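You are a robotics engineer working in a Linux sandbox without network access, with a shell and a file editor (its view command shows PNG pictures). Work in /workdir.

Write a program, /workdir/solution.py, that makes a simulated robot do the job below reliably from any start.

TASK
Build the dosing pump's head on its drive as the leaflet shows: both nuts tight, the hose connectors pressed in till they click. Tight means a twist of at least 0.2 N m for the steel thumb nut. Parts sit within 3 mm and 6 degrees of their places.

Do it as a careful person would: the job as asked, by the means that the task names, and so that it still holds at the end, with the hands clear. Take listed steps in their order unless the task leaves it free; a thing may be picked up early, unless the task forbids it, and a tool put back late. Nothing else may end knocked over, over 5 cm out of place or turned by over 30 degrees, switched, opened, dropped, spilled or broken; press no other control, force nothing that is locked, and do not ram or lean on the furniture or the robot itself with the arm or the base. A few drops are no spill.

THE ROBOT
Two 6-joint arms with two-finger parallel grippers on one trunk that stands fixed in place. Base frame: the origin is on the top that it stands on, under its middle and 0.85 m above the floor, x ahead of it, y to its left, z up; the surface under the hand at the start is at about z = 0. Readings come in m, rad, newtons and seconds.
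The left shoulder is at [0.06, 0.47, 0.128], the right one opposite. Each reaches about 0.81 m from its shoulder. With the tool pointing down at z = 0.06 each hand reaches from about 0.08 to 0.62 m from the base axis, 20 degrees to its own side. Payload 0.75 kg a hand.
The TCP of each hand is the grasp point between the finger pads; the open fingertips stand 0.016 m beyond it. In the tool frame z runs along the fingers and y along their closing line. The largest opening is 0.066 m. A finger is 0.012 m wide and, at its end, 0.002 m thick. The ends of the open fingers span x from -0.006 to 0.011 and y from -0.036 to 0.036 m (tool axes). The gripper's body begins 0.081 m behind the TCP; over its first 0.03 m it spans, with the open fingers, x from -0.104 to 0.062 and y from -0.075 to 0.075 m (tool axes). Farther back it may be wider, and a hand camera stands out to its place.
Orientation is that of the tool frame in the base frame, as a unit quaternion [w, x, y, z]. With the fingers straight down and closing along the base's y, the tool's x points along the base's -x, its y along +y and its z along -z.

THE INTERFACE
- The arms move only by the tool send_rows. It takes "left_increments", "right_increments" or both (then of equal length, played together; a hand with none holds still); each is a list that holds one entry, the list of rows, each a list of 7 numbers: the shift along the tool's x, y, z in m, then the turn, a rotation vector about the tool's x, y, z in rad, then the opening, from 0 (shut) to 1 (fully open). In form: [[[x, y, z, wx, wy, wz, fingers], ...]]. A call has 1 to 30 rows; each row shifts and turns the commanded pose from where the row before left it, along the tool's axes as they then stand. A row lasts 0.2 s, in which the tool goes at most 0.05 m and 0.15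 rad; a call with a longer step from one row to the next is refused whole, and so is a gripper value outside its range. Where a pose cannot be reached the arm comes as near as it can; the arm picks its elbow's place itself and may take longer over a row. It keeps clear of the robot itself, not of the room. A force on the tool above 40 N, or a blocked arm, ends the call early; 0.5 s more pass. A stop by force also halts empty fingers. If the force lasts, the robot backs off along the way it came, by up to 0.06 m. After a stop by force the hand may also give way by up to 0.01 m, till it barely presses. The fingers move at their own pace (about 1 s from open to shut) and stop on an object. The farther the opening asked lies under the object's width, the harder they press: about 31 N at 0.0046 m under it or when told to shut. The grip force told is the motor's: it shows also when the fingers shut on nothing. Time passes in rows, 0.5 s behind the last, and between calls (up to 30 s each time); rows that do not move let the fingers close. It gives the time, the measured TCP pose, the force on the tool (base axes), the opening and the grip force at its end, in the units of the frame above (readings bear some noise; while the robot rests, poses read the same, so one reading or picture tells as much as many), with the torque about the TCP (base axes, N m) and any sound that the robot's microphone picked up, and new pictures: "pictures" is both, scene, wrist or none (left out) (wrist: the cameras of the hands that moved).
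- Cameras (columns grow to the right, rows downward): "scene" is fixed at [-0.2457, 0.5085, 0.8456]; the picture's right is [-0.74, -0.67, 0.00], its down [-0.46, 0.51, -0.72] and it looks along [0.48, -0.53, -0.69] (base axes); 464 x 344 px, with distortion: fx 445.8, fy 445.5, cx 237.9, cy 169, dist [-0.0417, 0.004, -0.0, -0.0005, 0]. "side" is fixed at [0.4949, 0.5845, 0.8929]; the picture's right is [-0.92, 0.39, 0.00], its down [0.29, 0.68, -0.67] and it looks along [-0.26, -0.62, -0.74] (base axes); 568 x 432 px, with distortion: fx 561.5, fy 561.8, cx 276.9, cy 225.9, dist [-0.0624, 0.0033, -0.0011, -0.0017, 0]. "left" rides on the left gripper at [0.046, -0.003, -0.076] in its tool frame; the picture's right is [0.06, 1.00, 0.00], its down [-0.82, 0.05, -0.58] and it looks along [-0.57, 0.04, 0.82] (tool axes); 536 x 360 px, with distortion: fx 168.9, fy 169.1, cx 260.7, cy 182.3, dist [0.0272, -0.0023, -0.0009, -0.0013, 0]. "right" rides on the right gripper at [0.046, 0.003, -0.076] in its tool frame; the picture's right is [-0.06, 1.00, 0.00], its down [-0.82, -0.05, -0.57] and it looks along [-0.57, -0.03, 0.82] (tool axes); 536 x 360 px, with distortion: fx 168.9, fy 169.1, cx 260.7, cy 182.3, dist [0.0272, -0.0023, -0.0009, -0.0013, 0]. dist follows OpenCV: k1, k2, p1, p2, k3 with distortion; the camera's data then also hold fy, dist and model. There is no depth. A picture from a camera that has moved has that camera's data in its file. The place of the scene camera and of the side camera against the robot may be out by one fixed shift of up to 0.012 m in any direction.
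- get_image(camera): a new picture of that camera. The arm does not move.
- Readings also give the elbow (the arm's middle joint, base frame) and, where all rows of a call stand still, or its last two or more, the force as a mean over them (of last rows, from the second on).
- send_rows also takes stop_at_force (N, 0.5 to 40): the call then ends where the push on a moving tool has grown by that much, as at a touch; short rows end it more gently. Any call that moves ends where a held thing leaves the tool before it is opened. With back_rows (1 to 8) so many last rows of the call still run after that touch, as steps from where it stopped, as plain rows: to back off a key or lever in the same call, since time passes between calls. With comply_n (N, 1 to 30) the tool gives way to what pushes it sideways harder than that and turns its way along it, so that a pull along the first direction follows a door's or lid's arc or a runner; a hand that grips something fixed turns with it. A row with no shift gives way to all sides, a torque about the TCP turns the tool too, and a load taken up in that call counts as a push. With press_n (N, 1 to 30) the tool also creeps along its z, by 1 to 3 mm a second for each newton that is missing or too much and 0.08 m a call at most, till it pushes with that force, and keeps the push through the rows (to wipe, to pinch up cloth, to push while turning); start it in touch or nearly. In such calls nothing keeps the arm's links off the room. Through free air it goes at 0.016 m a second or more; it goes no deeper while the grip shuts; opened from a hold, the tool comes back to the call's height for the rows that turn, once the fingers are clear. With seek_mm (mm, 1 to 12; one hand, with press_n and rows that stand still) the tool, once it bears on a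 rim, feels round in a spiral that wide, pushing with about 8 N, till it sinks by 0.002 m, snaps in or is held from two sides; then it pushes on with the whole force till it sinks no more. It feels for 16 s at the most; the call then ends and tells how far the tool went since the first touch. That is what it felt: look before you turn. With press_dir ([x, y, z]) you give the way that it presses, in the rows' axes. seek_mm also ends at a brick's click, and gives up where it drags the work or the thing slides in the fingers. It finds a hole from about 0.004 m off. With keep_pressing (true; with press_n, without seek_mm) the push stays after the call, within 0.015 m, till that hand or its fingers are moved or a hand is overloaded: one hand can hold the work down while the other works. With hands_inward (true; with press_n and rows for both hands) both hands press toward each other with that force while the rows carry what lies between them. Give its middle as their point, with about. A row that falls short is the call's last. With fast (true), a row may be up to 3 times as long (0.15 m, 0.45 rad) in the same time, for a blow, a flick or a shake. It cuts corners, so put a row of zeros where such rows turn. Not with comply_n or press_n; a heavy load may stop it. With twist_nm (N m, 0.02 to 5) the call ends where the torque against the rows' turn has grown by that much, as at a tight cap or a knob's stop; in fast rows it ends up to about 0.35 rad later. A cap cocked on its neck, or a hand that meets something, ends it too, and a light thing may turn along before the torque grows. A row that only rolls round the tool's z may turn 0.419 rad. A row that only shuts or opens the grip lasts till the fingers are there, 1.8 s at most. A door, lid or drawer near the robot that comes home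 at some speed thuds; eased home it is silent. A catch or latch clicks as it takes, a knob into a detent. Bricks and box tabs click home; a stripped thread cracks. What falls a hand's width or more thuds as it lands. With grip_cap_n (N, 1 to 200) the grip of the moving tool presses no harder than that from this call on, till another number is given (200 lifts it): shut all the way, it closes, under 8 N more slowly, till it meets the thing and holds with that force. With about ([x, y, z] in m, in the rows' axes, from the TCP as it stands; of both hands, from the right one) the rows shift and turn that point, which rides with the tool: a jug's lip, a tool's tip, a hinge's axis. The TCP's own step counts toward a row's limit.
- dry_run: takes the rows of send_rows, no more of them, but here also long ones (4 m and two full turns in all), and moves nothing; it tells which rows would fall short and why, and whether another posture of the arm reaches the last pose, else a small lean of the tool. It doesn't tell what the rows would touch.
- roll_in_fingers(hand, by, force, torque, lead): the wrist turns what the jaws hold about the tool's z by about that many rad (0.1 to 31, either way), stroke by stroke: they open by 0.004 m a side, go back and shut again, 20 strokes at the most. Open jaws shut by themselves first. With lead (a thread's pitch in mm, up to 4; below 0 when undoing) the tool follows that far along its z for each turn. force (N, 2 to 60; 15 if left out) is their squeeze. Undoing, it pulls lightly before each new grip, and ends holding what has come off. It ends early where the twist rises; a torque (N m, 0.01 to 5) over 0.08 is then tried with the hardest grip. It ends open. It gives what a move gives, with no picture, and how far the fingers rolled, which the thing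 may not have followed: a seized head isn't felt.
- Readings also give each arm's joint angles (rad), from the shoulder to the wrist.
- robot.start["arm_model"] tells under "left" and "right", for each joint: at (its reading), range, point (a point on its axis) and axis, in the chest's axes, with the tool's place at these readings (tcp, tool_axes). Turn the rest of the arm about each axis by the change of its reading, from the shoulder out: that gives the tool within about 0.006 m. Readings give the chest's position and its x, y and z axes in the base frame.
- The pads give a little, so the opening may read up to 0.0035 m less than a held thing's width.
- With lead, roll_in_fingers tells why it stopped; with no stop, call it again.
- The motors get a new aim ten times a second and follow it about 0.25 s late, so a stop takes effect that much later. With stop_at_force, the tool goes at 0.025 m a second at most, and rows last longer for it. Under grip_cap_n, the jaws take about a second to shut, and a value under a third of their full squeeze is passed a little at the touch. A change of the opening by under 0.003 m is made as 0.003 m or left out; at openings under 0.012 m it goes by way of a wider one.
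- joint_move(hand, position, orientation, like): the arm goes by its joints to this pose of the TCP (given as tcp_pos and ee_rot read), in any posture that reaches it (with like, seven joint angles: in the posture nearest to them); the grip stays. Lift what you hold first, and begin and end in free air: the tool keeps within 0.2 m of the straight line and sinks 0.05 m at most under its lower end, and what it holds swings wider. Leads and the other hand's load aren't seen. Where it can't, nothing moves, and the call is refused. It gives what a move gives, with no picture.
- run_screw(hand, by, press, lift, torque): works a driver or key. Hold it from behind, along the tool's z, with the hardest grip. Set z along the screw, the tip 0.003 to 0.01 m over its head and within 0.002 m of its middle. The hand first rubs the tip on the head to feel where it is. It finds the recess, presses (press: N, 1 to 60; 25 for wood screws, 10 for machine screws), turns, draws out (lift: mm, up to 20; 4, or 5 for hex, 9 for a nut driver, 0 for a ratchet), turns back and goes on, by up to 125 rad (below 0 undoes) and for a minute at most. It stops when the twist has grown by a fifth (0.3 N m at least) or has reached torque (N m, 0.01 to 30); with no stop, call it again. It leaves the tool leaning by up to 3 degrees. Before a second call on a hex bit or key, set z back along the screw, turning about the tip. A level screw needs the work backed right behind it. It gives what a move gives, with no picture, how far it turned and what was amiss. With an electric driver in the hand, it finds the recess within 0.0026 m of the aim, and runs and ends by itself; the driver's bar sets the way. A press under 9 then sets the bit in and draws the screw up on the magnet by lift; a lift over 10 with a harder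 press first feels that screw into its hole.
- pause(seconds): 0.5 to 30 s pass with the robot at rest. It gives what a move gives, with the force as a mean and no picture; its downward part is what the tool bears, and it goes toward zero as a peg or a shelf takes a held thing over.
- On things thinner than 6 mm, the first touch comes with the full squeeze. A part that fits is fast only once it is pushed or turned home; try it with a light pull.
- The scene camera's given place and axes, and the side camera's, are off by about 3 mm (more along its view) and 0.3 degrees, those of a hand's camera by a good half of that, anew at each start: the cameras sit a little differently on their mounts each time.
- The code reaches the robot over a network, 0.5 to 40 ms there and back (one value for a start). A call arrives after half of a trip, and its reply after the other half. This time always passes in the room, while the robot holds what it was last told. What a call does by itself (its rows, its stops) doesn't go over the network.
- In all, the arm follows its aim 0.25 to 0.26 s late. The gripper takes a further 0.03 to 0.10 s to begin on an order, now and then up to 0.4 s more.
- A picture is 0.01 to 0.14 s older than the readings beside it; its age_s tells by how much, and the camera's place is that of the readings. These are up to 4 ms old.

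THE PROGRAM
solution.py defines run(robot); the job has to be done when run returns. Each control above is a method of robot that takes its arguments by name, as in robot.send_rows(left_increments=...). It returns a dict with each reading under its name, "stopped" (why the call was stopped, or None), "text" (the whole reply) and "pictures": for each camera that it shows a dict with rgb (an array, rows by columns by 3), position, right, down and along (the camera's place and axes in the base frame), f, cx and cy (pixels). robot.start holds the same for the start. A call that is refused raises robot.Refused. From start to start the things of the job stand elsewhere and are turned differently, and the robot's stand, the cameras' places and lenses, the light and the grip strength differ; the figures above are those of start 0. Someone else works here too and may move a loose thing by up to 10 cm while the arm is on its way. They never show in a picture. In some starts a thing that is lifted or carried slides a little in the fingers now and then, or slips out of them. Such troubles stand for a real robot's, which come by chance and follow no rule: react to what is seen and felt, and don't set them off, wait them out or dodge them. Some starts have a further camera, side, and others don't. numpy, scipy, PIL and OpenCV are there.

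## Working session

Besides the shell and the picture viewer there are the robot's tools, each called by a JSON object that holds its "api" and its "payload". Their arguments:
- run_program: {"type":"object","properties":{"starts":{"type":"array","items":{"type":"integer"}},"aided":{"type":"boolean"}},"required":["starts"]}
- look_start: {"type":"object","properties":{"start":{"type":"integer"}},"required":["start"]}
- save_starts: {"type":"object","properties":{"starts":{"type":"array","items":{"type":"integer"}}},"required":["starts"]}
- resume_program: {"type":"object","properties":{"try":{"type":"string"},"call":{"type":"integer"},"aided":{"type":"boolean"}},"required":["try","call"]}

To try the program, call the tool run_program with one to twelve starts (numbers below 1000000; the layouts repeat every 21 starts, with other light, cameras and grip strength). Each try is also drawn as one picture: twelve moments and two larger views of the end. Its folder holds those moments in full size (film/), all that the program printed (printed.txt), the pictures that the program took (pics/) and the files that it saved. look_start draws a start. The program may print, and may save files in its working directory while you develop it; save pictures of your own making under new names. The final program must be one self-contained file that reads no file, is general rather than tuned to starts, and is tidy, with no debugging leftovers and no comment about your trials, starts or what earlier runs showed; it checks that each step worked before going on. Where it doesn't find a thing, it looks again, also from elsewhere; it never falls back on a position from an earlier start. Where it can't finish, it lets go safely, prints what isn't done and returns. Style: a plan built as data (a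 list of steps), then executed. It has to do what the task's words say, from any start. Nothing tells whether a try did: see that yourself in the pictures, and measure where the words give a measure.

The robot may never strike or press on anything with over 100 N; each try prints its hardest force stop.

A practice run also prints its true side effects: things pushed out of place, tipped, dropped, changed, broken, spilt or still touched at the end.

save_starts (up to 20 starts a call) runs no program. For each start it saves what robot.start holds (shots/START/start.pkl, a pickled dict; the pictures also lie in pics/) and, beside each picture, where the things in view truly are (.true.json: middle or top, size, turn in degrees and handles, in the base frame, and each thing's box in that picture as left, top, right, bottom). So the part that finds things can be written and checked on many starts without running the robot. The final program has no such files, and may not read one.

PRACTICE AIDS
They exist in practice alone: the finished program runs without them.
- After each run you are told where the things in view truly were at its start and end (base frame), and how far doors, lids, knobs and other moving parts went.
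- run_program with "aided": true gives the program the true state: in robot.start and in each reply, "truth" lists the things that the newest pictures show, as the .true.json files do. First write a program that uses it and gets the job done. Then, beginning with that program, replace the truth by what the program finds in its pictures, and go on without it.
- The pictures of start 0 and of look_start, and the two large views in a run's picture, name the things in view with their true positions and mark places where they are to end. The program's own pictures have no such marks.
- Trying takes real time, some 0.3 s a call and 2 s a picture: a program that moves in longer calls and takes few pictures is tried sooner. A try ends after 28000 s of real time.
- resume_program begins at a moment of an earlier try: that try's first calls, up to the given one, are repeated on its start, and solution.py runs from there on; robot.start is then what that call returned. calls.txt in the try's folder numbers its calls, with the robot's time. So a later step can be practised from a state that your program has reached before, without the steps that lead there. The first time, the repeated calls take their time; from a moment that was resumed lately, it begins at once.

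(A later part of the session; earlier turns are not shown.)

```bash
cd /workdir; cat t16.py; python3 t16.py 031_start61 302 330 right | grep -v "get_image\|other\|dry" | cut -c1-130; echo; python3 t16.py 031_start61 427 441 right | grep -v "get_image\|other\|dry" | cut -c1-130
```

```text
from dev import *
run,a,b=sys.argv[1],int(sys.argv[2]),int(sys.argv[3]); h=sys.argv[4] if len(sys.argv)>4 else 'right'
st,L=load(run)
for i in range(a-1,b):
    n,k,r,_=L[i]
    if n!='send_rows': print(i+1,n); continue
    if h+'_increments' not in k: print(i+1,'other'); continue
    R=np.array(k[h+'_increments'][0]); t=[l for l in r['text'].split('\n') if l and not l.startswith(('left_','right_','chest','clock','pictures','truth'))]
    print(i+1,'%.0f'%r['clock'],len(R),(R[:,:3].sum(0)*1000).round(1),R[:,3:6].sum(0).round(2),'g%.0f'%(R[-1,6]*66),'->',(np.array(r[h+'_tcp_pos'])*1000).round(1),'q5 %.2f'%r[h+'_joint angles'][6],'o%.1f'%(r[h+'_opening']*1000),'F',r[h+'_force'],'T',r[h+'_wrist_torque'],' '.join(t)[:60])
303 336 30 [  7.8 -88.1  12.1] [ 0.22  0.01 -3.47] g42 -> [ 316.8 -147.   147.8] q5 -2.84 o41.9 F [0.4, -0.1, 2.6] T [-0.12, 0.17,
305 338 4 [ 0.1 -0.4 11.2] [0.   0.01 0.  ] g42 -> [ 316.2 -147.7  136.5] q5 -2.85 o41.9 F [0.8, 2.4, 2.8] T [-0.27, 0.12, 0.06] r
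307 339 1 [0. 0. 0.] [0. 0. 0.] g0 -> [ 316.2 -147.6  134.5] q5 -2.85 o24.4 F [-0.8, -1.4, 1.8] T [0.2, -0.07, -0.02] right joints
308 339 1 [ 0.2  0.5 -3.6] [-0.  0.  0.] g0 -> [ 316.  -147.7  134.6] q5 -2.85 o24.4 F [1.5, 2.1, 0.0] T [0.03, 0.03, 0.03] right 
309 343 17 [0. 0. 0.] [0.  0.  5.7] g0 -> [ 316.4 -148.8  133.7] q5 2.85 o24.4 F [0.3, 0.3, 0.3] T [-0.08, 0.24, 0.06] right joint
310 344 1 [-0.1 -0.1 -1.7] [ 0.   -0.   -0.01] g0 -> [ 316.4 -148.8  133.7] q5 2.85 o24.4 F [-1.0, -1.2, -8.4] T [0.28, -0.16, -0.
311 345 1 [0. 0. 0.] [0. 0. 0.] g42 -> [ 315.8 -149.4  134.2] q5 2.85 o42.6 F [-3.0, -1.4, -3.5] T [0.22, -0.16, -0.02] right join
312 346 2 [  6.2  -2.  -10.4] [-0.01  0.04 -0.01] g42 -> [ 317.3 -145.7  138.2] q5 2.85 o42.6 F [1.0, 2.5, -4.1] T [-0.26, 0.11, -
313 350 17 [0. 0. 0.] [ 0.   0.  -5.7] g42 -> [ 318.8 -142.4  141.7] q5 -2.84 o42.6 F [4.9, 5.9, 0.0] T [-0.2, 0.16, 0.0] right jo
315 351 2 [-6.4  6.5  6.7] [-0.01 -0.03  0.04] g42 -> [ 316.4 -148.5  136.1] q5 -2.83 o42.6 F [6.4, 7.4, 0.1] T [0.12, -0.02, -0.0
317 352 1 [0. 0. 0.] [0. 0. 0.] g0 -> [ 315.1 -148.8  136.1] q5 -2.82 o24.8 F [6.6, 8.3, -0.2] T [-0.23, 0.11, 0.01] right joints 
318 353 1 [ 1.9 -0.9  4.5] [-0.01 -0.   -0.01] g0 -> [ 315.1 -148.8  136.1] q5 -2.82 o24.8 F [-1.8, -1.2, 2.1] T [-0.11, 0.11, 0.0
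319 357 17 [0. 0. 0.] [0.   0.   5.68] g0 -> [ 316.1 -150.8  135.4] q5 2.84 o24.8 F [-0.3, -2.3, 1.6] T [-0.01, 0.31, 0.03] right 
320 358 1 [-0.4  1.1 -2.2] [-0.    0.   -0.01] g0 -> [ 316.2 -150.8  135.4] q5 2.84 o24.8 F [-4.3, -4.8, -0.4] T [0.25, 0.03, 0.02
321 359 1 [0. 0. 0.] [0. 0. 0.] g42 -> [ 316.7 -150.6  135.3] q5 2.84 o41.9 F [-0.9, -0.5, -0.3] T [-0.13, 0.26, 0.01] right joint
322 360 2 [ 7.1 -3.2  1. ] [ 0.    0.01 -0.01] g42 -> [ 317.2 -144.9  138.3] q5 2.84 o41.9 F [-4.5, -6.8, -1.5] T [-0.22, 0.08, 0.
323 364 17 [0. 0. 0.] [ 0.   0.  -5.7] g42 -> [ 317.5 -142.5  137.5] q5 -2.85 o41.9 F [-1.0, -2.3, 0.1] T [-0.05, 0.06, 0.0] right
325 364 2 [-5.4  6.5 -4.1] [-0.01  0.    0.01] g42 -> [ 317.3 -147.6  135.2] q5 -2.85 o41.9 F [6.7, 8.3, -0.8] T [0.26, -0.08, -0.
327 366 2 [ 1.4 -4.7 -2.5] [ 0.    0.01 -0.01] g42 -> [ 316.4 -147.   135.9] q5 -2.85 o41.9 F [3.6, 3.6, -3.0] T [0.09, 0.02, -0.0
329 367 1 [0. 0. 0.] [0. 0. 0.] g0 -> [ 318.  -148.1  135.8] q5 -2.85 o24.8 F [5.3, 4.6, 0.2] T [-0.12, 0.23, -0.08] right joints 
330 367 1 [-0.3  1.5  7.4] [-0.   -0.02  0.  ] g0 -> [ 318.  -148.2  135.7] q5 -2.85 o24.8 F [5.7, 5.1, 6.2] T [-0.24, 0.17, 0.0] 

428 474 2 [-6.4 -2.5 -2.1] [ 0.01 -0.01  0.01] g42 -> [ 316.9 -147.7  137.8] q5 2.35 o42.2 F [4.6, 6.2, -1.3] T [0.15, -0.22, 0.0]
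430 475 1 [0. 0. 0.] [0. 0. 0.] g0 -> [ 315.7 -147.5  137.3] q5 2.35 o24.4 F [5.9, 7.3, 0.2] T [-0.23, 0.1, -0.02] right joints al
431 476 1 [2.5 0.4 5.3] [ 0.01 -0.    0.  ] g0 -> [ 315.6 -147.5  137.3] q5 2.35 o24.4 F [-3.4, -4.2, -0.3] T [0.16, 0.03, 0.06] r
432 477 6 [0. 0. 0.] [0.   0.   0.14] g0 -> [ 316.  -146.1  137.1] q5 2.48 o23.8 F [-2.1, -3.7, -0.2] T [0.26, 0.0, 0.17] right jo
433 479 6 [0. 0. 0.] [0.   0.   0.13] g0 -> [ 316.9 -145.   137.2] q5 2.61 o23.4 F [-1.0, -0.3, 0.5] T [0.2, -0.24, 0.11] right jo
434 481 6 [0. 0. 0.] [0.   0.   0.13] g0 -> [ 318.2 -144.1  137.1] q5 2.76 o21.8 F [1.3, 2.6, -0.4] T [0.29, -0.21, 0.01] right jo
435 481 1 [ 5.1  0.8 -2.6] [-0.01  0.02  0.  ] g0 -> [ 318.3 -144.   137.1] q5 2.77 o21.8 F [-0.7, -0.6, 0.0] T [-0.17, 0.17, -0.0
436 482 1 [0. 0. 0.] [0. 0. 0.] g42 -> [ 318.3 -143.9  137.3] q5 2.77 o41.9 F [-1.9, -2.5, -2.3] T [-0.07, -0.09, 0.05] right join
437 486 17 [0. 0. 0.] [ 0.    0.   -5.62] g42 -> [ 355.5 -176.5  138.8] q5 -2.85 o39.6 F [7.6, -14.4, -1.2] T [-0.09, -0.35, 0.03]
439 488 6 [-7.8  0.9  6.8] [-0.01 -0.03 -0.  ] g42 -> [ 354.5 -176.9  138.8] q5 -2.84 o39.6 F [15.6, -7.7, 7.0] T [0.13, -0.25, -0
441 490 6 [-11.4 -32.1   0.4] [ 0.03 -0.01 -0.07] g42 -> [ 350.2 -179.7  139.2] q5 -2.85 o41.6 F [1.8, 1.0, 3.0] T [-0.16, 0.24, 0
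```

```bash
cd /workdir && ls && wc -l s/*.py && cat s/70_job.py
```

```text
an1.py
armcal.py
ba1.py
ba2.py
ba3.py
ba4.py
build.py
cam.py
dev.py
ed.py
edge.py
kin.py
off.py
pics
rect.py
runs
s
shots
solution.py
src
start0
t1.py
t10.py
t11.py
t12.py
t13.py
t14.py
t15.py
t16.py
t17.py
t18.py
t19.py
t2.py
t20.py
t21.py
t22.py
t23.py
t24.py
t25.py
t26.py
t27.py
t28.py
t29.py
t3.py
t30.py
t31.py
t32.py
t4.py
t5.py
t6.py
t7.py
t8.py
t9.py
tl.py
v
v.sh
x
    97 s/10_geo.py
   297 s/20_shape.py
   155 s/30_vision.py
   222 s/40_calib.py
   195 s/50_arm.py
   348 s/60_plan.py
   191 s/65_find.py
   642 s/70_job.py
  2147 total


# ---------------------------------------------------------------------------------- the plan

@dataclass(frozen=True)
class Step:
    name: str
    action: str             # 'fit', 'tighten' or 'press'
    kind: str
    place: tuple            # of the part's origin when the step is done
    yaws: tuple = ANY_YAW   # that the part may have there, in degrees
    depth: float = 0.0      # as for a seat
    drop: float = 0.0
    lean: float = STEEPEST
    on_rotor: bool = False  # whether the place turns with the rotor


QUARTERS = (0, 90, 180, 270)
PLAN = [
    Step('rotor on the shaft', 'fit', 'rotor', (0, 0, 75.4), QUARTERS, depth=38, on_rotor=True),
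    *(Step(f'roller {n} on its pin', 'fit', 'roller', (*pin, 88.3), depth=25.2, drop=14, lean=32 * DEG, on_rotor=True)
      for n, pin in enumerate(PINS, 1)),
    Step('disc on the pins', 'fit', 'disc', (0, 0, 101.2), QUARTERS, depth=12.2, on_rotor=True),
    Step('cassette on the studs', 'fit', 'cassette', (0, 0, DRIVE_TOP), (0,), depth=56),
    Step('cover on the studs', 'fit', 'cover', (0, 0, 109), (0, 180), depth=17),
    *(step for n, stud in enumerate(STUDS, 1) for step in (
        Step(f'nut {n} on its stud', 'fit', 'nut', (*stud, 129.3), depth=4.7, lean=17 * DEG),
        Step(f'nut {n} tight', 'tighten', 'nut', (*stud, 122.7), depth=11.3))),
    *(Step(f'connector {n} pressed in', 'press', 'connector', (*port, 117.3), depth=10, lean=8 * DEG)
      for n, port in enumerate(PORTS, 1)),
]

# Where each hand looks over the table from: x, y and the tool's pitch in degrees.
SURVEY = {'left': [(20, 195, 0), (105, 215, 0), (-80, 195, 0), (-90, 80, 0), (-165, 230, -20)],
          'right': [(20, -175, 0), (-90, -25, 0), (15, -5, 0), (90, -15, 0), (110, -160, 0), (90, -300, 0),
                    (-30, -320, 0), (-90, -200, 0), (-175, -220, -25), (-170, -90, -25)]}
PARKED = {'left': pose((330, 440, 270), facing(0)), 'right': pose((330, -440, 270), facing(0))}     # base frame
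# The tops of mounted parts, on which a part that has slipped may come to lie.
TOPS = {'rotor': 79.8, 'disc': 105.6, 'cassette': 109.0, 'cover': 115.0}

# Where a part is aimed beside the seat's middle, tap by tap, until it goes in.
AIMS = [(0, 0), (0, 0), (.7, 0), (-.7, 0), (0, .7), (0, -.7), (1, 1), (-1, -1), (1, -1), (-1, 1),
        (1.8, 0), (-1.8, 0), (0, 1.8), (0, -1.8)]
# How a part may have slid in the fingers: how far down, how far along the pads, and how far it has turned.
SLIDES = [(0, 0, 0), (3, 0, 0), (7, 0, 0), (-3, 0, 0), (0, 3, 0), (0, -3, 0), (1, 0, .2), (1, 0, -.2)]
HOME = 2.2          # a part that is no higher over its place than this is all the way down
TIGHT = .2          # the least twist of a tight nut, in N m
STROKE = 2.85       # how far the wrist rolls either way
FREE_STROKES = 6    # that a nut takes at least before it bears on the cover
NUT_OPENING = 42    # leaves room for the fingers to go round the nut
SETBACKS = 12       # how often steps may fail before the job is given up


@dataclass
class Load:
    """A part in the fingers."""
    arm: Arm
    part: Part
    handle: Handle
    hold: np.ndarray        # the part's pose in the tool frame
    source: np.ndarray      # the tool's pose when it was gripped
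    aloft: bool = False     # whether it would fall if it were let go


class Job:
    def __init__(self, robot):
        self.robot = robot
        self.calibration = Calibration(robot.start)
        self.arms = {hand: Arm(robot, hand, self.calibration) for hand in HANDS}
        self.leaflet = pose((140, 50, 0), LEANING_BACK)     # until it has been seen
        self.loose, self.refuted, self.shunned, self.clicked, self.done = [], [], [], [], []
        self.drive, self.rotor_yaw, self.load, self.stances = np.eye(4), 0.0, None, []
        self.surveys, self.surveyed, self.unchecked = 0, False, []

    # What is where

    @property
    def to_do(self):
        return [step for step in PLAN if step not in self.done]

    def home(self, step):
        return self.drive @ pose(R=turn(self.rotor_yaw * step.on_rotor * Z)) @ pose(step.place)

    def mounted(self, on_rotor=(False, True)):
        """The parts that are in their final places."""
        return [(SHAPES[step.kind], self.home(step)) for step in self.done
                if step.on_rotor in on_rotor and step is final(step)]

    @property
    def head(self):
        return Group([(DRIVE, self.drive)] + self.mounted([False]))

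    @property
    def landmarks(self):
        return Group([(BOARD, np.eye(4)), (BLOCK, np.eye(4)), (DRIVE, self.drive)] + self.mounted())

    def seat(self, step):
        holder = Group(self.mounted([True])) if step.on_rotor and self.done else self.head
        return Seat(turned_poses(step.kind, self.home(step), step.yaws), step.depth, step.drop, step.lean, holder)

    def bodies(self, but=None):
        return [(ROOM, self.calibration.base), (TABLE, np.eye(4))] + self.blockers(but)

    def blockers(self, but=None):
        loose = [part.body for part in self.loose if part is not but]
        return self.landmarks.bodies + [(LEAFLET, self.leaflet)] + loose

    # Seeing

    def offset_of(self, group, views, play, turn_play):
        """The move, within some play, that takes bodies from where they are taken to be to where they are seen."""
        shapes = [shape for shape, _ in group.bodies]
        blockers = [body for body in self.blockers() if body[0] not in shapes]
        prior = spread([play, play, .3], [.002, .002, turn_play])
        reaches = [r for r in (13, 9, 6) if r < 2 * play] + [4, 2.5, 1.5]
        pivot = apply(group.bodies[0][1], shapes[0].skin.mean(0))
        fit = fit_shape(group, np.eye(4), views, prior, reaches, blockers, pivot)
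        self.note = f'holder {fit.score:.2f}/{fit.count} {fit.T[:3, 3].round(1)} {heading(fit.T[:3, 0]) / DEG:.1f}'  #D
        return fit.T if fit.score > SEEN and fit.count > 20 else None

    def look(self, arm, holder=None):
        """A view from the hand's camera; with a holder, places in it count from where that really is."""
        if self.load:
            self.load.part.T = arm.tool @ self.load.hold
        blockers = [part.body for part in self.loose]
        view = self.calibration.locate(arm.shoot(), self.landmarks, blockers, bool(self.load), learn=not self.load)
        self.note = ''  #D
        if holder and (offset := self.offset_of(holder, [view], 1.5, .03)) is not None:
            view.anchor(offset)
        view.note = self.note  #D
        return view

    def follow_drive(self, views, maybe):
        """The drive stands loose: notes where it has been pushed to, and tells whether it was. A body may be on it."""
        views, heads = nearest(views, self.drive, 5), [self.head, Group(self.head.bodies + [maybe])]
        searches = lambda head: self.offset_of(head, views, 8, .08), lambda head: find_drive(head, views)
        offsets = (search(head) for search in searches for head in heads)
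        moved = next((offset @ self.drive for offset in offsets if offset is not None), None)
        dbg('drive', self.note)  #D
        if moved is None:
            raise Failed('the drive is not where it was')
        if length(twist_to(self.drive, moved) * [1, 1, 0, 0, 0, 50]) < 1.5:
            return False
        self.drive = pose((*moved[:2, 3], 0), turn(heading(moved[:3, 0]) * Z))
        return True

    def follow_rotor(self, view):
        """The rotor has some play on its shaft: notes how it is turned."""
        offset = self.offset_of(Group(self.mounted([True])), [view], .5, .05)
        if offset is not None:
            self.rotor_yaw += heading(offset[:3, 0])
        dbg('rotor', self.note, self.rotor_yaw / DEG)  #D

    def set_up(self):
        """Finds the station, and each camera's true place on its hand."""
        for camera in ('scene', 'side', 'scene'):
            if camera in self.robot.start['pictures']:
                fit = find_station(self.robot.get_image(camera=camera)['pictures'][camera])
                if fit.score > SEEN:
                    break
        else:
            raise Failed('the drive is nowhere to be seen')
        self.calibration.set_station(fit.T[:3, 3], heading(fit.T[:3, 0]))
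        self.unchecked = [hand for hand in HANDS
                          if not self.calibration.check_mount(hand, self.robot.start['pictures'][hand])]
        dbg('station', fit.score, fit.T[:3, 3], self.unchecked)  #D

    def survey(self):
        """Looks over the whole table, each time from other angles, and notes what is where."""
        shots, yaw = [], (0, .3, -.3)[self.surveys % 3]
        self.surveys += 1
        for hand, places in SURVEY.items():
            arm = self.arms[hand]
            for x, y, pitch in places:
                goal = pose((x, y, 200), facing(yaw, pitch * DEG))
                if arm.solve(goal) is not None:
                    self.travel(arm, goal, FULL_OPENING)
                    shots.append(arm.shoot())
                    if hand in self.unchecked and self.calibration.check_mount(hand, shots[-1].picture):
                        self.unchecked.remove(hand)
        step, self.loose = self.to_do[0], []
        for _ in range(3):
            for hand in HANDS:
                self.calibration.settle([shot for shot in shots if shot.hand == hand], self.landmarks)
            maybe = SHAPES[step.kind], self.home(step)
            views = [self.calibration.locate(shot, self.landmarks, [maybe], learn=False) for shot in shots]
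            if not self.follow_drive(views, maybe):
                break
        dbg('survey', *[view.score for view in views], self.unchecked)  #D
        leaflet = find_leaflet(views[::2])
        dbg('leaflet', leaflet.score, leaflet.count, leaflet.T[:3, 3])  #D
        if leaflet.score > SEEN:
            self.leaflet = leaflet.T
        self.review(step, views)
        self.find_loose([view for view in views if view.located])
        self.surveyed = True
        truth(self)  #D

    def review(self, step, views):
        """Notes what has become of a step that may have been broken off."""
        part = self.seated(step, views)
        if step.action == 'tighten':
            if not part:
                self.done.remove(PLAN[PLAN.index(step) - 1])
        elif part and self.is_home(part, step):
            self.done.append(step)
        elif part:
            self.loose.append(part)

    def find_loose(self, views):
        """Finds the parts that are still needed: in the block's holes, on the table, on the drive or the block."""
        def missing(parts):
            kinds = [step.kind for step in self.to_do if step.action != 'tighten']
            for kind in (part.kind for part in parts if part.merit > SURE):
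                if kind in kinds:
                    kinds.remove(kind)
            return kinds

        if 'connector' in missing(self.loose):
            self.loose += filter(None, (self.standing('connector', seat, views) for seat in stops('connector', False)))
        wanted = missing(self.loose)
        found = find_parts(views, wanted, WORK_AREA, self.blockers(), self.refuted)
        floors = [(self.drive[:2, 3], 85, z) for z in [DRIVE_TOP] + [TOPS[s.kind] for s in self.done if s.kind in TOPS]]
        for middle, size, z in floors + [(np.mean(BLOCK_HOLES, 0), 55, BLOCK_TOP)]:
            area = middle - size, middle + size
            found += find_parts(views, missing(self.loose + found), area, self.blockers(), self.refuted, z)
        for part in sorted(found, key=lambda part: -part.merit):
            if part.kind in wanted:
                wanted.remove(part.kind)
                self.loose.append(part)

    def standing(self, kind, seat, views):
        """The part that stands on the seat, whether all the way down or not; or None."""
        fits = [fit_shape(SHAPES[kind], shifted(seat.poses[0], z * Z), nearest(views, seat.poses[0], 4),
                          spread([.8, .8, 3], [.02, .02, .05]), (4, 2.5, 1.5), self.blockers())
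                for z in np.arange(0, seat.depth + 2, 4)]
        fit = max(fits, key=lambda fit: fit.score + .05 * (fit.T[2, 3] - seat.poses[0][2, 3] < HOME))
        dbg('on seat', kind, *[f'{f.score:.2f}/{f.count}@{f.T[2, 3]:.1f}' for f in fits[:5]], fit.T[:3, 3], angle(fit.T[:3, 2], Z) / DEG)  #D
        part = Part(kind, fit.T)
        return part if fit.score > SEEN and fit.count > 15 and seat.holds(part) else None

    def seated(self, step, views):
        """The step's part, if it is on its seat. A roller is known by its hiding the blue rotor round the pin."""
        if step.kind != 'roller':
            return self.standing(step.kind, self.seat(final(step)), views)
        around = np.arange(16) * np.pi / 8
        ring = apply(self.home(step), np.c_[5.5 * np.cos(around), 5.5 * np.sin(around), np.full(16, -7.5)])
        blue = np.concatenate([view.tints(ring, 'blue')[view.shows(ring, self.blockers())]
                               for view in nearest(views, self.home(step), 4)])
        dbg('on pin', len(blue), (blue > .38).mean())  #D
        return Part(step.kind, self.home(step)) if len(blue) > 2 and (blue > .38).mean() < .2 else None

    def is_home(self, part, step):
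        """Whether a part that is on its seat is all the way down. A connector tells that by its click."""
        if step.action == 'press':
            return step in self.clicked
        return part.place[2] - step.place[2] < HOME and part.tilt < 5 * DEG

    def refit(self, part, view, play):
        """Fits a loose part anew, given play mm of doubt about its place; tells whether it was seen."""
        tilt = .04 if part.tilt > .05 else .015
        others = LOOKALIKES.get(part.kind, []) * (play > 2 and (part.kind != 'connector' or part.lying))
        fits = [fit_shape(part.shape, T, [view], spread([play, play, .6], [tilt, tilt, play / 30]),
                          [r for r in (10, 6) if r < 3 * play] + [4, 2.5, 1.5], self.blockers(part))
                for T in [part.T] + [part.T @ other for other in others]]
        fit = max(fits, key=lambda fit: fit.score + .1 * (fit is fits[0]))
        dbg('   refit', view.score, *[f'{f.score:.2f}/{f.count}' for f in fits], twist_to(part.T, fit.T)[:3], twist_to(part.T, fit.T)[3:] / DEG)  #D
        if fit.seen:
            part.T = fit.T
        return fit.seen

    def see_load(self, holder=None, first=False):
        """Finds where the held part is now; it may have slid down in the fingers, or turned between them."""
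< truncated lines 342-393 >
...ay stay turned as it is."""
        part = self.load.part
        if part.kind in ROUND:
            goal = pose(goal[:3, 3], swing(part.T[:3, 2], goal[:3, 2]) @ part.T[:3, :3])
        return goal @ inverse(part.T) @ self.load.arm.tool

    def take(self, part, transfer):
        """Grips the part. Returns False, with empty fingers, if it turns out to lie otherwise."""
        arm, handle, expected = transfer.arm, transfer.handle, part.T
        grip = part.T @ transfer.grip
        self.travel(arm, shifted(grip, -APPROACH * grip[:3, 2]), handle.opening)
        view = self.look(arm)
        if not self.refit(part, view, 4):
            self.refuted.append(Part(part.kind, part.T))
            self.search_near(part, view)
            return False
        if part.kind in ROUND:
            part.T = pose(part.place, swing(expected[:3, 2], part.T[:3, 2]) @ expected[:3, :3])
        change = twist_to(expected, part.T)
        if length(change[:3]) > 8 or length(change[3:]) > 15 * DEG:
            return False
        back = 0
        for _ in range(6):
            arm.go(nudged(arm.tool, twist_to(view.tool, part.T @ transfer.grip @ pose(-back * Z))), 15)
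            view = self.look(arm)
            self.refit(part, view, 1)
            miss = (inverse(view.tool) @ part.T @ transfer.grip)[:3, 3]
            dbg('   grip miss', miss, arm.reading('force')[2], true_of(self, part, part.T))  #D
            if length(miss * [.7, .5, 1]) < 1.2:
                break
            back = 8 * (not back and miss[2] > 2 and arm.reading('force')[2] > 9)     # a finger stands on something
        if length(miss) > 6:
            raise Failed(f'the hand does not get to the {part.kind}')
        arm.set_fingers(0)
        dbg('   gripped', arm.opening, arm.reading('grasp_force'))  #D
        hold = inverse(view.tool) @ part.T
        hold[1, 3] -= apply(hold, np.array(handle.centre, float))[1]        # the fingers centre what they grip
        self.load = Load(arm, part, handle, hold, arm.tool)
        if not -2.5 < arm.opening + 1 - handle.width < 2.5 + handle.skew / 3:
            self.refuted.append(Part(part.kind, part.T))
            raise Failed(f'the fingers did not close on the {part.kind}')
        return True

    def search_near(self, part, view):
        """Looks round the place where the part was expected."""
        area = part.place[:2] - 110, part.place[:2] + 110
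        found = find_parts([view], [part.kind], area, self.blockers(part), [])
        if not found or found[0].merit < SURE:
            raise Failed(f'the {part.kind} is not where it was')
        part.T = found[0].T

    def lift(self):
        """Lifts the gripped part clear of what is round it."""
        arm, height = self.load.arm, self.load.part.place[2]
        self.load.aloft = True
        arm.go(shifted(arm.tool, (max(STUD_TOP + 14 - height, 30) if height > 60 else 30) * Z), 15)
        self.see_load(first=True)

    def shift(self, transfer):
        """Lays a part that is gripped askew on its stop, and looks how it has come to lie."""
        arm, part, put = transfer.arm, self.load.part, transfer.goal @ transfer.grip
        self.load.aloft = True
        arm.go(shifted(arm.tool, 30 * Z), 15)
        self.travel(arm, shifted(put, HOVER * Z), then=shifted(put, 10 * Z))
        arm.go(nudged(arm.tool, twist_to(self.look(arm).tool, put)), 5, touching=True)
        self.let_go(arm, transfer.handle.opening)
        part.T = transfer.goal
        self.search_near(part, self.look(arm))

    def line_up(self, goal, holder):
        """Brings the held part to the goal pose in free air."""
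        for _ in range(3):
            self.load.arm.go(self.tool_for(goal), 10)
            self.see_load(holder)
            miss = twist_to(self.load.arm.tool, self.tool_for(goal))
            if length((goal - self.load.part.T)[:2, 3]) < .8 and length(miss[3:]) < 1.5 * DEG:
                break

    def lower(self, goal, holder, speed):
        """Lets the held part down toward the goal, and tells how far above it the part stays."""
        self.load.arm.go(self.tool_for(goal), speed, touching=True)
        self.see_load(holder)
        return self.load.part.place[2] - goal[2, 3]

    def enter(self, transfer):
        """Carries the held part over its seat and taps until it goes in."""
        seat, goal = transfer.seat, transfer.goal
        over = shifted(goal, (seat.depth + HOVER) * Z) @ transfer.grip
        self.travel(transfer.arm, over, then=shifted(over, (12 - HOVER) * Z))
        self.see_load(seat.holder)
        for aim in AIMS:
            mouth = shifted(goal, (*aim, seat.depth))
            self.line_up(shifted(mouth, 4 * Z), seat.holder)
            if not seat.depth:
                return
            sunk = 7 - self.lower(shifted(mouth, -7 * Z), seat.holder, 4)
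            dbg('   tap', aim, 'sunk', sunk, 'off', (self.load.part.T - goal)[:2, 3], transfer.arm.reading('force'))  #D
            if sunk > min(3, seat.depth / 2) and seat.holds(self.load.part):
                return
            transfer.arm.go(shifted(transfer.arm.tool, 9 * Z), 10)
            self.see_load(seat.holder)
        raise Failed(f'the {self.load.part.kind} does not go onto its seat')

    def let_down(self, transfer):
        """Lets the held part down the rest of its way, or till it bears on something just short of that."""
        seat = transfer.seat
        for beyond in (0, 2, 5, 8):
            above = self.lower(shifted(transfer.goal, (seat.drop - beyond) * Z), seat.holder, 10) - beyond
            if above < 1.5 or above < 5 and (beyond == 8 or transfer.arm.reading('force')[2] > 10):
                return
        raise Failed(f'the {self.load.part.kind} sticks on its way down')

    def press_home(self, transfer):
        """Presses the held connector down, harder and harder, until it clicks."""
        arm, part, correction = transfer.arm, self.load.part, np.zeros(3)
        self.load.aloft = False
        for force in (6, 12, 17, 21, 24, 27, 30, 33):
            arm.press(self.tool_for(pose(np.r_[transfer.goal[:2, 3], part.place[2]] + correction)), force)
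            dbg('   press', force, extra(arm.reply), arm.reading('force'))  #D
            if 'snap' in arm.reply['text'] or 'click' in arm.reply['text']:
                return
            self.see_load(transfer.seat.holder)
            correction[:2] -= .6 * (part.T - transfer.goal)[:2, 3]
        if part.place[2] > transfer.goal[2, 3] + 1:
            raise Failed('the connector does not click')

    def let_go(self, arm, opening):
        """Takes the push off what is held, opens the fingers and draws them up."""
        self.load = None
        if arm.reading('force')[2] > 10:
            arm.press(arm.tool, 0)
        arm.asked_opening = opening
        arm.press(arm.tool, 0)
        arm.go(shifted(arm.tool, 40 * Z), 15)

    # The steps

    def mount(self, step):
        """Takes a part of the step's kind to its seat, by way of stops if one grip won't do."""
        for _ in range(10):
            seat = self.seat(step)
            part, route = self.choose(step.kind, seat)
            transfer = route[0]
            dbg('== route', step.name, part.place, [(t.arm.hand, round(t.cost, 1), t.goal[:3, 3].round().tolist(), round(angle((t.goal @ t.grip)[:3, 2], -Z) / DEG)) for t in route], 'dry', DRY[0])  #D
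            self.stances = [part.T @ transfer.grip, transfer.goal @ transfer.grip]
            if not self.take(part, transfer):
                continue
            if transfer.handle.skew:
                self.shift(transfer)
                continue
            pressing = transfer.seat is seat and step.action == 'press'
            if not (pressing and seat.holds(part)):
                self.lift()
                self.enter(transfer)
            if pressing:
                self.press_home(transfer)
                self.clicked.append(step)
            else:
                self.let_down(transfer)
            self.let_go(transfer.arm, transfer.handle.opening)
            view = self.look(transfer.arm, self.head if transfer.seat is seat else transfer.seat.holder)
            if transfer.seat is seat:
                self.loose.remove(part)
                return self.check(step, view)
            upright = swing(part.T[:3, 2], transfer.goal[:3, 2]) @ part.T[:3, :3]
            part.T = pose(np.r_[part.place[:2], transfer.goal[2, 3]], upright)
            self.refit(part, view, 2)
        raise Failed(f'the {step.kind} could not be brought to its seat')

    def check(self, step, view):
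        """Ticks the step off if the view shows its part in its place."""
        part = self.seated(step, [view])
        if not (part and self.is_home(part, step)):
            raise Failed(f'the {step.kind} does not sit in its place')
        self.done.append(step)
        if step.on_rotor:
            self.follow_rotor(view)

    def choose(self, kind, seat):
        """The loose part of this kind that is easiest to bring to the seat, with its route."""
        best = None, None
        for part in sorted((part for part in self.loose if part.kind == kind),
                           key=lambda part: (part.merit < SURE, part.place[2] < 60, abs(np.sin(part.tilt)))):
            if best[0] and part.merit < SURE:
                break
            route = Planner(self.arms.values(), self.bodies(part), self.shunned).route(part, seat)
            if route_cost(route) < route_cost(best[1]):
                best = part, route
            if route_cost(route) < EASY + HANDLING:
                break
        if not best[0]:
            raise Failed(f'no {kind} was found that a hand can bring to its seat')
        return best

    def tighten(self, step):
        """Screws a nut down in long strokes, then wrings it in short ones until it takes the full twist."""
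        arm, over = self.arms['right'], pose(self.home(step)[:3, 3] + 14.8 * Z, facing(0))
        spin, bearing, twists = -STROKE, False, []
        start = arm.rolled(over, spin)
        self.travel(arm, shifted(start, APPROACH * Z), NUT_OPENING, then=shifted(start, 12 * Z))
        for stroke in range(20):
            self.grip_nut(arm, arm.rolled(over, spin))
            if bearing:
                twists.append(self.wring(arm))
                bearing = twists[-1] > TIGHT / 2
            else:
                arm.roll(STROKE - arm.spin, .4 if stroke < FREE_STROKES else .21, twist_nm=.7 * TIGHT)
                bearing = bool(arm.reply['stopped'])
            dbg('   stroke', stroke, arm.spin, arm.opening, arm.reading('wrist_torque'), arm.reading('force'), bearing)  #D
            if is_tight(twists):
                self.let_go(arm, NUT_OPENING)
                return self.check(step, self.look(arm, self.head))
            arm.press(arm.tool, 0)
            arm.set_fingers(NUT_OPENING)
            if length((arm.tool - over)[:3, 3]) > 4:
                arm.go(arm.rolled(over, arm.spin), 10)
            spin = np.clip(arm.spin, -STROKE, STROKE - .5) if bearing else -STROKE
            arm.roll(spin - arm.spin, .4)
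        raise Failed('the nut does not get tight')

    def grip_nut(self, arm, goal):
        """Centres the hand on the nut, grips it and leans on it lightly, so that the thread takes."""
        view = self.look(arm, self.head)
        for _ in range(4):
            miss = twist_to(view.tool, goal)
            dbg('   centre', view.score, view.note, miss[:3])  #D
            if length(miss[:2]) < 1.3 and abs(miss[2]) < 1.8:
                break
            arm.go(nudged(arm.tool, miss), 10)
            view = self.look(arm, self.head)
        arm.set_fingers(0)
        if abs(arm.opening + 1 - HANDLES['nut'].width) > 2.5:
            raise Failed('the fingers did not close on the nut')
        arm.press(arm.tool, 3)

    def wring(self, arm):
        """Turns the gripped nut on a little, and tells the twist that it holds against that."""
        twists = []
        while len(twists) < 3 and (len(twists) < 2 or arm.opening > HANDLES['nut'].width - 2):
            arm.roll(.14, .04)
            twists.append(-np.array(arm.reading('wrist_torque')) @ arm.tool[:3, 2])
        dbg('   wring', *twists, arm.lag[5])  #D
        return np.mean(twists[-2:])

    def put_back(self, load):
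        """Takes a part that is held aloft back to where it was picked up."""
        arm = load.arm
        if length((arm.tool - load.source)[:2, 3]) > 15:
            with suppress(Failed):
                if load.part.place[2] < STUD_TOP + 14:
                    self.lift()
            if arm.opening > 4:
                self.travel(arm, shifted(load.source, APPROACH * Z))
        if arm.opening > 4:
            arm.go(load.source, 10, touching=True)

    def recover(self):
        """After a setback: puts back what is held aloft, and draws the hands up."""
        self.shunned, self.stances = self.shunned + self.stances, []
        for _ in range(3):
            with suppress(Failed):
                if self.load and self.load.aloft and self.load.arm.opening > 4:
                    self.put_back(self.load)
                break
        self.load = None
        for arm in self.arms.values():
            with suppress(Failed):
                if arm.tool[2, 3] < 190:
                    self.let_go(arm, arm.asked_opening or arm.opening + 10)
                if arm.tool[2, 3] < 100:
                    arm.go(shifted(arm.tool, 40 * Z), 15)

    def work(self):
        self.set_up()
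        setbacks = 0
        while self.to_do:
            step = self.to_do[0]
            try:
                if self.surveyed:
                    (self.tighten if step.action == 'tighten' else self.mount)(step)
                    self.stances = []
                    print('done:', step.name)
                else:
                    self.survey()
                checkpoint(self)  #D
            except Failed as setback:
                print('setback:', setback)
                setbacks, self.surveyed = setbacks + 1, False
                self.recover()
                if setbacks > SETBACKS:
                    raise


def final(step):
    """The last step that deals with the same part."""
    return [other for other in PLAN if (other.kind, other.place[:2]) == (step.kind, step.place[:2])][-1]


def nearest(views, T, count):
    return sorted(views, key=lambda view: length(view.eye - T[:3, 3]))[:count]


def is_tight(twists):
    """The joint's friction reads as twist too, so it takes two wrings well over the mark, or many just over it."""
    return sum(twist > 1.3 * TIGHT for twist in twists) >= 2 or len(twists) >= 5 and np.mean(twists[-3:]) > 1.1 * TIGHT


def run(robot):
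    job = Job(robot)
    try:
        job.work()
    except Failed as reason:
        print('given up:', reason)
    for step in job.to_do:
        print('not done:', step.name)
    for arm in job.arms.values():
        with suppress(Failed):
            job.park(arm)
```

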